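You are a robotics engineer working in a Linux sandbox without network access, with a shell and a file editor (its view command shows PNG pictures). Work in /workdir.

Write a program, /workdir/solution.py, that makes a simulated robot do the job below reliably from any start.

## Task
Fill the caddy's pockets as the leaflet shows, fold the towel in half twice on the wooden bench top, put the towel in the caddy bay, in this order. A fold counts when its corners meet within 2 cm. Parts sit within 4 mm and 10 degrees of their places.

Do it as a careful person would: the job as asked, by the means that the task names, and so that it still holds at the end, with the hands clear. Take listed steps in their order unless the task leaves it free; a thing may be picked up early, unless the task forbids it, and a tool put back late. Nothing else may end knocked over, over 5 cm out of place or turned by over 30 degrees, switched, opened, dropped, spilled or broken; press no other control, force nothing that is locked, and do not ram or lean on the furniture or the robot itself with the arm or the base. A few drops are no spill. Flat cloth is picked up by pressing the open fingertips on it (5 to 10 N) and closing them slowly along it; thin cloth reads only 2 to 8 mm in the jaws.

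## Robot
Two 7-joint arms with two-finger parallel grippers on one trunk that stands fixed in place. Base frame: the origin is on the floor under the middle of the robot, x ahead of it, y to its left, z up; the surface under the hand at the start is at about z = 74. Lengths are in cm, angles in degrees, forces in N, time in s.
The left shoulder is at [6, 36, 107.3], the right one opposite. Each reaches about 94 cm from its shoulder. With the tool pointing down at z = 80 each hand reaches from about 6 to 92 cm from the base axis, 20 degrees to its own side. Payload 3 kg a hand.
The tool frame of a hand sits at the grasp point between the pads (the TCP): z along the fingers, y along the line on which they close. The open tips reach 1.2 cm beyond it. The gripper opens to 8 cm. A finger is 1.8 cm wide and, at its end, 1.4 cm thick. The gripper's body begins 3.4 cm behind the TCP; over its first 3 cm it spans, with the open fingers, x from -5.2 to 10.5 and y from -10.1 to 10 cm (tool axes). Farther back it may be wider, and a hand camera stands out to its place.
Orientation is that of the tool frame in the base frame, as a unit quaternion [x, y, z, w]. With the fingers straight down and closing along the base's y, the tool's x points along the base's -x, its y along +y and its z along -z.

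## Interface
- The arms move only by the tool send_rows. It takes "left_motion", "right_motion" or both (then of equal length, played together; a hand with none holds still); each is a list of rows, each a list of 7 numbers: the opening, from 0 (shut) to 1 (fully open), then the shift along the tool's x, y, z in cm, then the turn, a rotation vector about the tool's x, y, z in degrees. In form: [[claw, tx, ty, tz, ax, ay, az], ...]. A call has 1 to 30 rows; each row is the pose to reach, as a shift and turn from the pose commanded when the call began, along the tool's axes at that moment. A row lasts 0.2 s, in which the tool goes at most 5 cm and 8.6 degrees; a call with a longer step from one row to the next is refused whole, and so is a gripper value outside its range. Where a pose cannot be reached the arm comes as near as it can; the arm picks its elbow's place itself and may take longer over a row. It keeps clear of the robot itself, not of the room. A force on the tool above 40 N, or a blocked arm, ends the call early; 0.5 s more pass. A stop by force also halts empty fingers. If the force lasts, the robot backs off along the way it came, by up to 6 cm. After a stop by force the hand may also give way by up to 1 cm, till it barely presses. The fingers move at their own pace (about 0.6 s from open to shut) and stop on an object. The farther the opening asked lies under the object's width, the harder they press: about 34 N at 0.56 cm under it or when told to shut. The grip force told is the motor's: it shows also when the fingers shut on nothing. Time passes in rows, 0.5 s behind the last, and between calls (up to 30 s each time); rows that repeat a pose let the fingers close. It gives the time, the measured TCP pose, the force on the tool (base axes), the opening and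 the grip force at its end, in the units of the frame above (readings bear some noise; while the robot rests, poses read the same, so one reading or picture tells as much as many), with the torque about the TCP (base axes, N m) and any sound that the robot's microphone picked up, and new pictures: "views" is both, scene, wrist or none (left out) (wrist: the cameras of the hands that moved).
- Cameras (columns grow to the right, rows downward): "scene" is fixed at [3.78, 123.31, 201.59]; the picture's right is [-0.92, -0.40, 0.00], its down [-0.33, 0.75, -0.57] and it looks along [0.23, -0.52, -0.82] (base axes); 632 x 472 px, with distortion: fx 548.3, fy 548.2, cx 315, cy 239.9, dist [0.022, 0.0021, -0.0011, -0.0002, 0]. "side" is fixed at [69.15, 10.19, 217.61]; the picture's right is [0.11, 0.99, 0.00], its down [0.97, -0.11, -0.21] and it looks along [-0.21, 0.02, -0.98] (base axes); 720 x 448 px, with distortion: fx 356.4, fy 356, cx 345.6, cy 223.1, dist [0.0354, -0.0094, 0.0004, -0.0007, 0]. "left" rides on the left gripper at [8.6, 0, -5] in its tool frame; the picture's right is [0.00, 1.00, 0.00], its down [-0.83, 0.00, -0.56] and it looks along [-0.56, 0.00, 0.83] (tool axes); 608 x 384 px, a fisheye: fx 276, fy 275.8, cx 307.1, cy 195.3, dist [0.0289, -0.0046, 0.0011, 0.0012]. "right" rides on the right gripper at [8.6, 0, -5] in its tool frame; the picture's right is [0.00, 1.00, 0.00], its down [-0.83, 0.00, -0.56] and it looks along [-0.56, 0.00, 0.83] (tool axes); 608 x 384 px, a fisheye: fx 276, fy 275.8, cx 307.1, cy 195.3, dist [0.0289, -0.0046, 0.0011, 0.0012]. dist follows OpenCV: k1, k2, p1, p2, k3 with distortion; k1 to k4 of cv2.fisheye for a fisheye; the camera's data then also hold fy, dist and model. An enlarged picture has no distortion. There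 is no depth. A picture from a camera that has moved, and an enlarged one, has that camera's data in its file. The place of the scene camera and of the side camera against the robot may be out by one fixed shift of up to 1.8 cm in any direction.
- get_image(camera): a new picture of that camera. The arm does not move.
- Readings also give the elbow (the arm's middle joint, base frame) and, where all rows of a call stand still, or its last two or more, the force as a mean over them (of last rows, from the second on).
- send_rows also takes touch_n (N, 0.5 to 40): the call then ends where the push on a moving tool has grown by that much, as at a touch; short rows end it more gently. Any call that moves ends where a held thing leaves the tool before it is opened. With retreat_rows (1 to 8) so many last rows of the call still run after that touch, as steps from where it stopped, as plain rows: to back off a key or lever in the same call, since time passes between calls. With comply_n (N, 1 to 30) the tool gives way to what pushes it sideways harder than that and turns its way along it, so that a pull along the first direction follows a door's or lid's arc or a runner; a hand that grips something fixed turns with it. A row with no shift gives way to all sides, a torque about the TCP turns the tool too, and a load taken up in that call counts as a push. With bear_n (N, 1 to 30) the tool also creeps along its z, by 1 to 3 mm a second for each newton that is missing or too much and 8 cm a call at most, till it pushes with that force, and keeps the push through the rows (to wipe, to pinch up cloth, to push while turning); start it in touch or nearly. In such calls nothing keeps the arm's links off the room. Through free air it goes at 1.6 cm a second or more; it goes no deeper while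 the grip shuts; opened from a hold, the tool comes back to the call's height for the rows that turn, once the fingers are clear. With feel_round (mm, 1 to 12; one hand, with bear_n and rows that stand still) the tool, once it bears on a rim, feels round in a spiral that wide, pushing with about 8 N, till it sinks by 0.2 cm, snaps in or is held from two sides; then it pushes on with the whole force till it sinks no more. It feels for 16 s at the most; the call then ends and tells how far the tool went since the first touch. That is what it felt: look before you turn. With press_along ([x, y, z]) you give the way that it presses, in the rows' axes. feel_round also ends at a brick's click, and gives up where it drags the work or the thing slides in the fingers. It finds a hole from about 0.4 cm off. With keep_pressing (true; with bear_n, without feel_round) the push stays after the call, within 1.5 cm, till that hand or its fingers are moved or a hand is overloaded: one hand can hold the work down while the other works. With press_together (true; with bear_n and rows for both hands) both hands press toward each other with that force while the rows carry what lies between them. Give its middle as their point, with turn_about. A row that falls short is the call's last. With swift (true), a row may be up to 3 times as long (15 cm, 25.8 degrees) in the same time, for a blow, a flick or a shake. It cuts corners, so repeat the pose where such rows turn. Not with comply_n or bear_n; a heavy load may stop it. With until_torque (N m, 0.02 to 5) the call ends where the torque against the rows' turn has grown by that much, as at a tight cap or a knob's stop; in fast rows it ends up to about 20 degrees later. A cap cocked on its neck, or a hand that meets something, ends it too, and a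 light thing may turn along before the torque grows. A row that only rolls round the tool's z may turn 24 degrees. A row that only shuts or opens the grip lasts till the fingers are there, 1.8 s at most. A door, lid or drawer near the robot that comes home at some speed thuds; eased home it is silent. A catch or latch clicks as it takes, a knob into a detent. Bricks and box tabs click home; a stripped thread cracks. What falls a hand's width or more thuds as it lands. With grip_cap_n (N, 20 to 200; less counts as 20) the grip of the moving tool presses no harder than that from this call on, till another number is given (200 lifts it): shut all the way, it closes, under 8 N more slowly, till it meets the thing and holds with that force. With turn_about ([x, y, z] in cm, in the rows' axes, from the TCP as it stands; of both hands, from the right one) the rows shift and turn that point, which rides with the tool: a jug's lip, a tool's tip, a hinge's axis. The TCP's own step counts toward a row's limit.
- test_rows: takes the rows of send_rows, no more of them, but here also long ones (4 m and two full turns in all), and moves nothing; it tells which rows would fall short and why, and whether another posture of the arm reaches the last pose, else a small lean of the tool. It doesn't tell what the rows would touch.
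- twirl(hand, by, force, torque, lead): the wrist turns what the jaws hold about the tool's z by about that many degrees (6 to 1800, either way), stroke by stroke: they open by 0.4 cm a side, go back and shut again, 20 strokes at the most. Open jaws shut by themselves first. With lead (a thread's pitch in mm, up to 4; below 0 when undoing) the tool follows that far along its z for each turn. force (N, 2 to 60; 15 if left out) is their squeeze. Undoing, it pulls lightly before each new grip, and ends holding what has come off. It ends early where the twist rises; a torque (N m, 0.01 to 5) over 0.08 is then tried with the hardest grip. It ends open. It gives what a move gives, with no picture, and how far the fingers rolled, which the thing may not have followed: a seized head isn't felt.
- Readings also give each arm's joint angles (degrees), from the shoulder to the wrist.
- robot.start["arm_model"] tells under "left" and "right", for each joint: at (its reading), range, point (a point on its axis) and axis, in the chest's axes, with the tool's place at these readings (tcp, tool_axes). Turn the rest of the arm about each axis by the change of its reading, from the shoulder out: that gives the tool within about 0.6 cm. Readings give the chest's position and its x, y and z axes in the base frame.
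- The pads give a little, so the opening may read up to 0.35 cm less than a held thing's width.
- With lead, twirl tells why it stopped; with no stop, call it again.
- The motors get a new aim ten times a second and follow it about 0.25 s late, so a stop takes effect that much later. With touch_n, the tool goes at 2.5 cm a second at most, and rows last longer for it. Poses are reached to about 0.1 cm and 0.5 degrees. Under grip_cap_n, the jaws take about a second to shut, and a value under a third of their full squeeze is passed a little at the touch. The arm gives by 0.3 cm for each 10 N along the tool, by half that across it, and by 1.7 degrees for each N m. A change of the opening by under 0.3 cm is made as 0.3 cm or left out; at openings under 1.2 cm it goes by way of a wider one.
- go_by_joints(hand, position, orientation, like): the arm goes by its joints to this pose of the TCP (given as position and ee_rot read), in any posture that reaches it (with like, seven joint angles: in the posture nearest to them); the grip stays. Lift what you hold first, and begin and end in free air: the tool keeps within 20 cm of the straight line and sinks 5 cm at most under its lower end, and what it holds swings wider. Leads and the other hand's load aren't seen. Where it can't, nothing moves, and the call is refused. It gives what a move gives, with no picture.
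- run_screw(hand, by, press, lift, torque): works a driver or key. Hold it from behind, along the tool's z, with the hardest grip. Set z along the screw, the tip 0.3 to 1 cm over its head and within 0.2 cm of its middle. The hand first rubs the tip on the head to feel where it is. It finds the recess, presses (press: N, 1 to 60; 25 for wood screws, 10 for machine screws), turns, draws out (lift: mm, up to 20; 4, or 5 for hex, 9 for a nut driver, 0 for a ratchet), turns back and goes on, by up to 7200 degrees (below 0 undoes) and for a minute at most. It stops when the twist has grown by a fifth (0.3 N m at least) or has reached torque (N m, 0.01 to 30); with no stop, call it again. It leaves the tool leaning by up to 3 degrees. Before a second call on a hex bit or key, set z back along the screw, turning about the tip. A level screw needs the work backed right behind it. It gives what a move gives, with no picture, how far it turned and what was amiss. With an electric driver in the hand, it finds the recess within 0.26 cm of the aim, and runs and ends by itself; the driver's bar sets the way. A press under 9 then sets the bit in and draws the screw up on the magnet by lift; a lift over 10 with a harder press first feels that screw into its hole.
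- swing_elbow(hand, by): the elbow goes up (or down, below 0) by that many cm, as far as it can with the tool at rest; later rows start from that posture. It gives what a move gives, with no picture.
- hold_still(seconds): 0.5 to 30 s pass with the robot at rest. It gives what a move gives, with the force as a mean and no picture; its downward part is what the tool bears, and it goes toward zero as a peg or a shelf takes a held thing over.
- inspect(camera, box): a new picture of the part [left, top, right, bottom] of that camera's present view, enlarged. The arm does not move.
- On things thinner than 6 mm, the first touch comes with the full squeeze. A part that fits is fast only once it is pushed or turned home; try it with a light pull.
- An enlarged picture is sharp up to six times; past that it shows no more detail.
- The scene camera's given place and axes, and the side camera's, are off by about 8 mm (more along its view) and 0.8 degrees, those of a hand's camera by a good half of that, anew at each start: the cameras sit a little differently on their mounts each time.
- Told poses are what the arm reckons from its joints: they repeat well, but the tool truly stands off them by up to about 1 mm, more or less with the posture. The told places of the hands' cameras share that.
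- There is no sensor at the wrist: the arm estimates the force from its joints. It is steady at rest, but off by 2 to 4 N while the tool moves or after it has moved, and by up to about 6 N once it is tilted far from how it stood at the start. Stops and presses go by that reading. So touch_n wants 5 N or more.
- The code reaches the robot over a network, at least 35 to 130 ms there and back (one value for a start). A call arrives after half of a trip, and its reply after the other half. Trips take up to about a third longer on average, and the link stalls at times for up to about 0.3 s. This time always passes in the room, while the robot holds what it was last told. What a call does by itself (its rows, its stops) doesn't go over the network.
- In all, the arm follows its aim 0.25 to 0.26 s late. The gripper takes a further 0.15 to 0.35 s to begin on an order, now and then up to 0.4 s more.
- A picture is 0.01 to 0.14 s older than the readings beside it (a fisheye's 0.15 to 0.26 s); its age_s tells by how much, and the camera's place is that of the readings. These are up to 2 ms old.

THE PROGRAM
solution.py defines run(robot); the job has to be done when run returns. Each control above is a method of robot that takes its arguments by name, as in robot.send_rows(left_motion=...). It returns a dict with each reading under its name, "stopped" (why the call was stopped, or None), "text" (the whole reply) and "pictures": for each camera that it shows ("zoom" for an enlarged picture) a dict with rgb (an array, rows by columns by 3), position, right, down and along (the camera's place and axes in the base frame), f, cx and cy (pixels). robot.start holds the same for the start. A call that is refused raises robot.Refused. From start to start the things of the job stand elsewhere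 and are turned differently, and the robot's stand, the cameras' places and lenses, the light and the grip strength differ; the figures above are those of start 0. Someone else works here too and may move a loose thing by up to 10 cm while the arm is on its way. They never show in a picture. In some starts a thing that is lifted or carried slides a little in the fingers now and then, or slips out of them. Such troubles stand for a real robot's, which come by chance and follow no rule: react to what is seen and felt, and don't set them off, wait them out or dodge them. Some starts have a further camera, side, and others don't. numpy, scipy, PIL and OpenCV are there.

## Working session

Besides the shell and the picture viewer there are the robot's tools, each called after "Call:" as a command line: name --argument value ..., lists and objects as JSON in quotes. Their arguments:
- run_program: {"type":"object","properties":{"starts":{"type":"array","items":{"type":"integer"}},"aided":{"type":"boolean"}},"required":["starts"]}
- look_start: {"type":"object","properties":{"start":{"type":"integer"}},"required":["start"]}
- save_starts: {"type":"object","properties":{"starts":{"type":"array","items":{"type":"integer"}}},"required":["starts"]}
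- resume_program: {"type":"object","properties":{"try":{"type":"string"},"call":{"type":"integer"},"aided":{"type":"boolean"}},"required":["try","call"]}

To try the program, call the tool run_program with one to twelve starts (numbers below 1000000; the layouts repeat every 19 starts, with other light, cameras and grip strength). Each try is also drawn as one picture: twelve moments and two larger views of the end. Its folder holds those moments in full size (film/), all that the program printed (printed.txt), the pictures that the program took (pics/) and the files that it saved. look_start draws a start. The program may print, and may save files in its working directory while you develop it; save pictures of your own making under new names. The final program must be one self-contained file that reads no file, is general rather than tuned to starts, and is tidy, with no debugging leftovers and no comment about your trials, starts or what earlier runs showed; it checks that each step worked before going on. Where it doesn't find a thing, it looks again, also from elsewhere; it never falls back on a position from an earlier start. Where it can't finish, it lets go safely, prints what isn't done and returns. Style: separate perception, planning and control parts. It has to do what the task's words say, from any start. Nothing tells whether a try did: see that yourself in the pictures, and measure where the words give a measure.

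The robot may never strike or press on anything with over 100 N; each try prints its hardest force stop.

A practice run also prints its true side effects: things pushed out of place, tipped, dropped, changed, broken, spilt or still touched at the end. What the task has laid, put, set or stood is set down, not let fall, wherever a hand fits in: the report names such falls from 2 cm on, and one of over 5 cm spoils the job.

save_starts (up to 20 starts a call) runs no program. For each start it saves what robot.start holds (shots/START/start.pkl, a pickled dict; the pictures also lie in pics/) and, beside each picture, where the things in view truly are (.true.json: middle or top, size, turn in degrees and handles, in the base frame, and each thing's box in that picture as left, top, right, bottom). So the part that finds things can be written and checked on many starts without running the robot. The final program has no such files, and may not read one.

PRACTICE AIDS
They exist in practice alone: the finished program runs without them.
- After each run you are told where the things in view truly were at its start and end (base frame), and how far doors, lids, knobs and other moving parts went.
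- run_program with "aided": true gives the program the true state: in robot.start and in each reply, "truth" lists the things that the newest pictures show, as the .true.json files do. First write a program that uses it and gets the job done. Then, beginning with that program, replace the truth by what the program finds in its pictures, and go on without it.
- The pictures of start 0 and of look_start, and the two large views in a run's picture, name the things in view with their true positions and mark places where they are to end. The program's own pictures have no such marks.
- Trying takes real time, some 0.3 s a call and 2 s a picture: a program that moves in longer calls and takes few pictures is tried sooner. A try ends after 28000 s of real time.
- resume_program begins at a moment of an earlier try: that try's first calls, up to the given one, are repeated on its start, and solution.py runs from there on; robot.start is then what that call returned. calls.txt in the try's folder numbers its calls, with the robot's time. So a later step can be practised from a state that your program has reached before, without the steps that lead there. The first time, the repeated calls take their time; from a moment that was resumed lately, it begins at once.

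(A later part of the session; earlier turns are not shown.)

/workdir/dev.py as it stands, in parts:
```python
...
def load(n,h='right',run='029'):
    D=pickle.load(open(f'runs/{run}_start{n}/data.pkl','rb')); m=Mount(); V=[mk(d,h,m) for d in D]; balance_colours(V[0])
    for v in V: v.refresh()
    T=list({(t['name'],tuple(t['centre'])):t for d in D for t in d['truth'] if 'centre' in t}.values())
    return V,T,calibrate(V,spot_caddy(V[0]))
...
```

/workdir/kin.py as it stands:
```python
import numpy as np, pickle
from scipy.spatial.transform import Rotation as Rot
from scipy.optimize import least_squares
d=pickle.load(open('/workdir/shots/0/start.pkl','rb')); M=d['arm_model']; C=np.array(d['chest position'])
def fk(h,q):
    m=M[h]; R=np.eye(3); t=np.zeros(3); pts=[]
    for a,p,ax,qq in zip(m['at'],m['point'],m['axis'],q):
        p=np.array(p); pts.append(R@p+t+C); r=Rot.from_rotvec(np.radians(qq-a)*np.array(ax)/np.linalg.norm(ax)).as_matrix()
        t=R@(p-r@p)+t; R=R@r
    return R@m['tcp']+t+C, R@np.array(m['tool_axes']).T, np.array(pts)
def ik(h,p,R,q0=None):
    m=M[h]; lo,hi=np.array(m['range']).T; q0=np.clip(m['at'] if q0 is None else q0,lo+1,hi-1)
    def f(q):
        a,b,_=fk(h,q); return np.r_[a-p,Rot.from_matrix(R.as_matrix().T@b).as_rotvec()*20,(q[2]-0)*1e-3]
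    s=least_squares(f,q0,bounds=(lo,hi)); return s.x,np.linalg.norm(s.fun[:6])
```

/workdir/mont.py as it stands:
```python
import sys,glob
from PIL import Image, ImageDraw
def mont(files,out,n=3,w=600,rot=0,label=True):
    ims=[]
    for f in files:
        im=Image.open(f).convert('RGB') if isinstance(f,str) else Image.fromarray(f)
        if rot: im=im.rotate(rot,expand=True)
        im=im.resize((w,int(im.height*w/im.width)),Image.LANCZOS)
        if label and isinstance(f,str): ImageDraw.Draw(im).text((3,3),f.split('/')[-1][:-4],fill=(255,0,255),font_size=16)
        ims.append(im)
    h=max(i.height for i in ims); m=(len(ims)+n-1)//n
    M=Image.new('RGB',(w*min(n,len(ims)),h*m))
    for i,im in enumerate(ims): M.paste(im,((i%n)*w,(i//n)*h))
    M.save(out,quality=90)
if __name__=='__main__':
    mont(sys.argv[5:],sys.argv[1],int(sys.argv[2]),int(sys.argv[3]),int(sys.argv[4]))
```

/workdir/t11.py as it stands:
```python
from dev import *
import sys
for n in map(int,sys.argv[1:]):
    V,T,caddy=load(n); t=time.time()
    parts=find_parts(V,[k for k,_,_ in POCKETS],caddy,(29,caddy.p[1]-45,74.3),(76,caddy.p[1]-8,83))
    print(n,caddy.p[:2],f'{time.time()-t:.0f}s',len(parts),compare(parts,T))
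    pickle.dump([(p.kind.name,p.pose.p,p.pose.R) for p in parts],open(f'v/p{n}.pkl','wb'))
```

Call:
run_program --starts '[19]' --aided true

```text
start 19: the program ran to its end; ended at 7 s after 70 calls; force stops 0; side effects: none; picture: runs/031_start19/film.png
truly, at the start (base frame, cm): spare servo middle [42.7, -13.2, 77.2], turned -90.0 degrees; grease pot middle [53.1, -10.1, 77.6], turned -118.0 degrees; fuse case middle [38.1, -13.2, 77.3], turned -90.0 degrees; spare motor middle [47.7, -13.2, 78.5], turned -90.0 degrees; purple cell middle [62.9, -11.0, 78.6], turned -90.0 degrees; purple cell middle [62.9, -15.4, 78.6], turned -90.0 degrees; battery pack middle [54.4, -23.1, 75.0], turned -175.0 degrees; towel middle [50.5, 39.5, 76.1], its own corners [[55.9, 37.6, 74.1], [53.2, 50.4, 75.6], [51.2, 48.2, 74.1], [39.9, 30.4, 74.1]], 25% lying open; wooden bench top top [67.5, 37.0, 74.0], turned 90.0 degrees; caddy bay top [50.5, 13.0, 74.6], turned -90.0 degrees; spares board middle [50.5, -13.2, 75.2], turned -90.0 degrees; pit kit leaflet middle [80.0, 23.4, 87.3], turned -94.0 degrees; pit caddy middle [50.5, 9.0, 75.5], turned -90.0 degrees; cube relay middle [62.7, -51.1, 76.9], turned -90.0 degrees
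truly, at the end (base frame, cm): spare servo middle [42.7, -13.2, 77.2], turned -90.0 degrees; grease pot middle [53.1, -10.1, 77.6], turned -118.0 degrees; fuse case middle [38.1, -13.2, 77.3], turned -90.0 degrees; spare motor middle [47.7, -13.2, 78.5], turned -90.0 degrees; purple cell middle [62.9, -11.0, 78.6], turned -90.0 degrees; purple cell middle [62.9, -15.4, 78.6], turned -90.0 degrees; battery pack middle [54.4, -23.1, 75.0], turned -175.0 degrees; towel middle [50.5, 39.5, 76.1], its own corners [[55.9, 37.6, 74.1], [53.2, 50.4, 75.6], [51.2, 48.2, 74.1], [39.9, 30.4, 74.1]], 25% lying open; wooden bench top top [67.5, 37.0, 74.0], turned 90.0 degrees; caddy bay top [50.5, 13.0, 74.6], turned -90.0 degrees; spares board middle [50.5, -13.2, 75.2], turned -90.0 degrees; processor module middle [57.1, -52.8, 76.4], turned -90.0 degrees; cube relay middle [62.7, -51.1, 76.9], turned -90.0 degrees; driver module middle [68.3, -51.3, 76.6], turned -90.0 degrees; cube relay middle [62.7, -57.3, 76.9], turned -90.0 degrees; pit kit leaflet middle [80.0, 23.4, 87.3], turned -94.0 degrees
```

```bash
cd /workdir; cut -c1-900 runs/031_start19/log.txt; python3 -c "
import pickle; R=pickle.load(open('runs/031_start19/R.pkl','rb')); U={}
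for k,t in R.items(): U.setdefault(t[:110],[]).append(k)
for t,k in list(U.items())[:8]: print(len(k),t)
best=max(U,key=lambda t:len(U[t]))
for p in dict.fromkeys(k[:2] for k in R): print(p,[k[2] for k in U[best] if k[:2]==p])"
```

```text
[1]  1.8  r [44.97, -30.03, 95.0] F[0.2, 1.0, 1.5] w8.0 g0.0
[2] 0.18 {'stopped': None, 'text': 'every row is in reach', 'every row is in reach': ''}
[2] 0.57 {'stopped': None, 'text': 'right hand would fall short: row 2, 3 (row 2: the arm is stretched; short by 23.6 cm and 0.0 degrees; another posture of the arm reaches the last pose)', 'right hand would fall short': 'row 2, 3 (row 2: the arm is stretched; short by 23.6 cm and 0.0 degrees; another posture of the arm reaches the last pose)'}
[3] 0.44 {'stopped': None, 'text': 'every row is in reach', 'every row is in reach': ''}
58 every row is in reach
1 right hand would fall short: row 3, 4 (row 3: joint 4 at its end (1 is at the shoulder); short by 4.2 cm and 6
1 right hand would fall short: row 3, 4 (row 3: the arm would meet the robot's body; short by 5.1 cm and 83.0 de
1 right hand would fall short: row 3, 4 (row 3: joint 4 at its end (1 is at the shoulder); short by 4.5 cm and 6
1 right hand would fall short: row 3, 4 (row 3: joint 5 at its end (1 is at the shoulder); short by 0.7 cm and 8
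1 right hand would fall short: row 3, 4 (row 3: joint 5 at its end (1 is at the shoulder); short by 0.6 cm and 7
1 right hand would fall short: row 3, 4 (row 3: joint 2, 5 at its end (1 is at the shoulder); short by 0.9 cm an
1 right hand would fall short: row 2, 3, 4 (row 2: joint 7 at its end (1 is at the shoulder); short by 0.0 cm an
(36, -32) [-90, -60, -30, 0, 30, 60, 90, 120]
(45, -32) [-90, -60, -30, 0, 30, 60, 90, 120, 150, 210]
(52, -32) [-90, -60, -30, 0, 30, 60, 90, 120, 150, 210]
(45, -42) [-90, -60, -30, 0, 30, 60, 90, 120, 150, 210]
(50, -15) [-90, -60, -30, 0, 30, 60, 90, 120, 150, 180]
(62, -32) [-90, -60, -30, 0, 30, 60, 90, 120, 150, 210]
```

```bash
cd /workdir; ls; wc -l src/*.py dev.py ex.py kin.py t11.py
```

```text
__pycache__
cam.py
dev.py
ex.py
kin.py
mont.py
pics
queue.txt
runs
shots
solution.py
src
start0
t1.py
t10.py
t11.py
t12.py
t2.py
t3.py
t4.py
t5.py
t6.py
t7.py
t8.py
t9.py
tab.py
v
   88 src/a_head.py
  142 src/b_models.py
  265 src/c_view.py
  266 src/d_find.py
   25 dev.py
  114 ex.py
   15 kin.py
    7 t11.py
  922 total
```

```bash
cd /workdir; cat src/a_head.py src/b_models.py
```

```text
"""Kit a pit caddy: fill its pockets as the leaflet shows, fold the towel twice, lay it in the bay.

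Lengths are in cm, angles in degrees, forces in N; poses are in the robot's base frame.
"""
import itertools
from dataclasses import dataclass, field, replace

import cv2
import numpy as np
from scipy import ndimage
from scipy.optimize import least_squares
from scipy.spatial.transform import Rotation
import pickle, time, os  # DEV
np.set_printoptions(precision=2, suppress=True, linewidth=200)  # DEV
cv2.setNumThreads(1)  # DEV
T0 = time.time()  # DEV
def LOG(*a):  # DEV
    with open('log.txt', 'a') as f: print(f'[{time.time() - T0:.0f}]', *a, file=f)  # DEV


# ======================================================================================
# Geometry
# ======================================================================================

X, Y, Z = np.eye(3)


def vec(*values):
    return np.array(values, float)


def unit(v):
    v = np.asarray(v, float)
    return v / (np.linalg.norm(v, axis=-1, keepdims=True) + 1e-12)


def turn(axis, degrees):
    """Rotation matrix about an axis."""
    return Rotation.from_rotvec(unit(axis) * np.radians(degrees)).as_matrix()


def rotvec(matrix):
    """Rotation vector of a matrix, in degrees."""
    return Rotation.from_matrix(matrix).as_rotvec(degrees=True)


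def heading(v):
    return float(np.degrees(np.arctan2(v[1], v[0])))


def angle_between(a, b):
    return float(np.degrees(np.arccos(np.clip(unit(a) @ unit(b), -1, 1))))


def wrap(degrees, period=360.0):
    return (degrees + period / 2) % period - period / 2


class Pose:
    """A rigid transform: rotation matrix R and position p."""

    def __init__(self, p=(0, 0, 0), R=np.eye(3)):
        self.p, self.R = np.array(p, float), np.array(R, float)

    def __matmul__(self, other):
        return Pose(self.p + self.R @ other.p, self.R @ other.R)

    def __call__(self, points):
        return np.asarray(points, float) @ self.R.T + self.p

    def __repr__(self): return f'<{self.p} yaw {heading(self.R[:, 0]):.1f} z {self.R[:, 2]}>'  # DEV
    def inv(self):
        return Pose(-self.R.T @ self.p, self.R.T)

    def shifted(self, shift):
        return Pose(self.p + shift, self.R)

    def nudged(self, step):
        """Moved by a shift and a rotation vector (radians), both along its own axes."""
        return self @ Pose(step[:3], Rotation.from_rotvec(step[3:]).as_matrix())

    def towards(self, other, share):
        spin = Rotation.from_rotvec(share * rotvec(self.R.T @ other.R), degrees=True)
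        return Pose(self.p + share * (other.p - self.p), self.R @ spin.as_matrix())

    def gap(self, other):
        """Distance and angle to another pose."""
        return np.linalg.norm(self.p - other.p), np.linalg.norm(rotvec(self.R.T @ other.R))


# ======================================================================================
# Models: the shapes of the hand and of the things
# ======================================================================================

TABLE = 74.0            # height of the bench tops
BENCH_EDGE = 30.5       # x of the wooden bench's near edge
TIP = 1.2               # the finger tips reach this far beyond the TCP
OPEN = 8.0              # widest opening of the jaws


@dataclass(eq=False)
class Solid:
    """A convex piece of a model, with the colour class that it shows (None: no telling colour)."""
    corners: np.ndarray
    colour: str = None
    facing: np.ndarray = None       # a flat patch is seen from this side only
    depth: float = 0.0              # a flat patch may lie this deep under its rim
    covered: tuple = ()             # the ends of a cylinder that other pieces hide: -1 bottom, 1 top


def box(x, y, z, colour=None, facing=None):
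    spans = [s if isinstance(s, tuple) else (-s / 2, s / 2) for s in (x, y, z)]
    return Solid(np.unique(list(itertools.product(*spans)), axis=0).astype(float), colour, facing)


def rounded(solid, radius):
    """A box with its edges rounded off."""
    signs = np.sign(solid.corners - solid.corners.mean(0))
    bulges = unit(np.vstack([np.eye(3), 1 - np.eye(3), np.ones(3)]))
    return replace(solid, corners=(solid.corners[:, None] + radius * signs[:, None] * (bulges - 1)).reshape(-1, 3))


def cylinder(diameter, z, colour=None, x=0.0, **more):
    angles = np.linspace(0, 2 * np.pi, 24, endpoint=False)
    ring = [(x + diameter / 2 * np.cos(a), diameter / 2 * np.sin(a), h) for h in sorted(set(z)) for a in angles]
    return Solid(np.array(ring), colour, **more)


def disc(diameter, z, colour, x=0.0):
    return cylinder(diameter, (z, z), colour, x, facing=Z)


def hand_boxes(opening):
    """The gripper as boxes (low corner, high corner) in the tool frame; the fingers come first."""
    h = opening / 2
    finger = [((-0.9, h, -1.0), (0.9, h + 1.4, TIP)),
              ((-1.1, h + 0.3, -2.2), (1.1, h + 2.0, -1.0)),
              ((-1.1, h + 0.6, -3.6), (1.1, h + 2.6, -2.2))]
    mirrored = [((lo[0], -hi[1], lo[2]), (hi[0], -lo[1], hi[2])) for lo, hi in finger]
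    body = [((-2.4, -10.1, -5.0), (2.4, 10.1, -3.4)),
            ((-3.2, -10.4, -11.0), (3.2, 10.4, -5.0)),
            ((-5.2, -3.0, -9.0), (0.0, 3.0, -3.5)),
            ((0.0, -2.0, -10.0), (10.5, 2.0, -3.5)),
            ((-5.0, -5.0, -30.0), (5.0, 5.0, -11.0))]
    return np.array(finger + mirrored + body, float)


def well(x, y, size, rim, floor, colour):
    """The floor of a round (one size) or oblong (two sizes) recess."""
    solid = disc(size[0], rim, colour) if len(size) == 1 else box(*size, (rim, rim), colour, Z)
    return replace(solid, corners=solid.corners + (x, y, 0), depth=rim - floor)


@dataclass(eq=False)
class Mark:
    """A printed patch that tells a part's faces apart: its frame, size and pattern of brightness."""
    frame: Pose
    size: tuple
    pattern: np.ndarray


def lettering(text, ink):
    """The pattern of a line of text that fills the middle of its patch; ink is 1 (light) or -1 (dark)."""
    sheet = np.zeros((120, 600), np.uint8)
    cv2.putText(sheet, text, (20, 90), cv2.FONT_HERSHEY_SIMPLEX, 2.5, 255, 9)
    x, y, w, h = cv2.boundingRect(sheet)
    line = cv2.resize(sheet[y:y + h, x:x + w], (40, 10), interpolation=cv2.INTER_AREA)
    return ink * np.pad(line, 3).astype(np.float32)


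@dataclass(eq=False)
class Kind:
    """A kind of part. Its frame is at the middle of its foot, z up and x along its long side."""
    name: str
    size: tuple             # of the body that the jaws hold: length, thickness, height
    solids: list
    mark: Mark = None

    @property
    def round(self):
        return self.size[0] == self.size[1]

    @property
    def colour(self):
        return self.solids[0].colour

    @property
    def corners(self):
        return np.vstack([s.corners for s in self.solids])

    @property
    def middle(self):
        return Z * self.size[2] / 2

    def above(self, height):
        """What shows of the part when it is sunk this deep into a hole."""
        return [replace(s, corners=np.maximum(s.corners, (-np.inf, -np.inf, height))) for s in self.solids]


BATTERY = Kind('battery pack', (5.6, 2.0, 6.6),
               [rounded(box(5.6, 2.0, (0, 6.6), 'green'), 0.35), box(1.6, 0.7, (6.6, 7.2), 'yellow')],
               Mark(Pose((0, -1.0, 4.5), turn(X, 90)), (4.4, 1.6), lettering('7.4 V', 1)))
CELL = Kind('cell', (2.1, 2.1, 6.9), [cylinder(2.08, (0, 6.88), 'purple')],
            Mark(Pose((0, 0, 6.9)), (1.8, 1.8),
                 np.float32(np.hypot(*np.mgrid[-0.9:0.9:12j, -0.9:0.9:12j]) < 0.75)))
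MOTOR = Kind('motor', (3.6, 3.6, 5.2),
             [cylinder(3.6, (1.5, 4.05), 'black', covered=(-1, 1)), disc(3.5, 5.2, 'grey'),
              cylinder(3.6, (0, 5.2)), cylinder(1.3, (5.2, 5.55)), cylinder(0.32, (5.55, 6.8))])
FUSES = Kind('fuse case', (4.5, 2.3, 4.4), [rounded(box(4.46, 2.26, (0, 4.4), 'yellow'), 0.15)],
             Mark(Pose((0, 0, 4.4)), (3.55, 1.15), lettering('FUSES', -1)))
POT = Kind('grease pot', (3.3, 3.3, 5.0),
           [cylinder(3.34, (3.8, 4.95), 'red', covered=(-1,)), cylinder(3.2, (0, 3.8), 'white', covered=(1,))],
           Mark(Pose((0, 0, 5.0)), (2.7, 0.75), lettering('GREASE', 1)))
SERVO = Kind('servo', (4.0, 2.0, 3.7),
             [rounded(box(4.0, 2.0, (0, 3.7), 'blue'), 0.08), box(5.4, 1.8, (2.7, 2.95), 'blue'),
              cylinder(1.88, (3.82, 4.12), 'white', x=1.0)])

# The caddy's frame is at the middle of its underside, x along the row of pockets, y toward the bay.
# The pockets are listed in the leaflet's order: part, middle, size.
POCKETS = [(BATTERY, (12.4, -10.0), (2.2, 5.8)),
           (CELL, (7.7, -8.05), (2.26,)),
           (CELL, (7.7, -11.95), (2.26,)),
           (MOTOR, (2.5, -10.0), (3.8,)),
           (FUSES, (-2.7, -10.0), (2.4, 4.6)),
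           (POT, (-7.7, -10.0), (3.4,)),
           (SERVO, (-12.6, -10.0), (2.2, 4.2))]
CADDY_FLOOR, FOAM_TOP, CADDY_RIM = 0.6, 2.6, 3.0
CADDY = [box(30.6, 28.4, (0.0, CADDY_RIM), 'orange'), well(0, -10, (29.8, 7.6), CADDY_RIM, FOAM_TOP, 'foam')]
POCKET_FLOORS = [well(*middle, size, FOAM_TOP - 0.13, CADDY_FLOOR, 'orange') for _, middle, size in POCKETS]
BOARD_TOP, BLOCK_TOP = 1.1, 2.5
```

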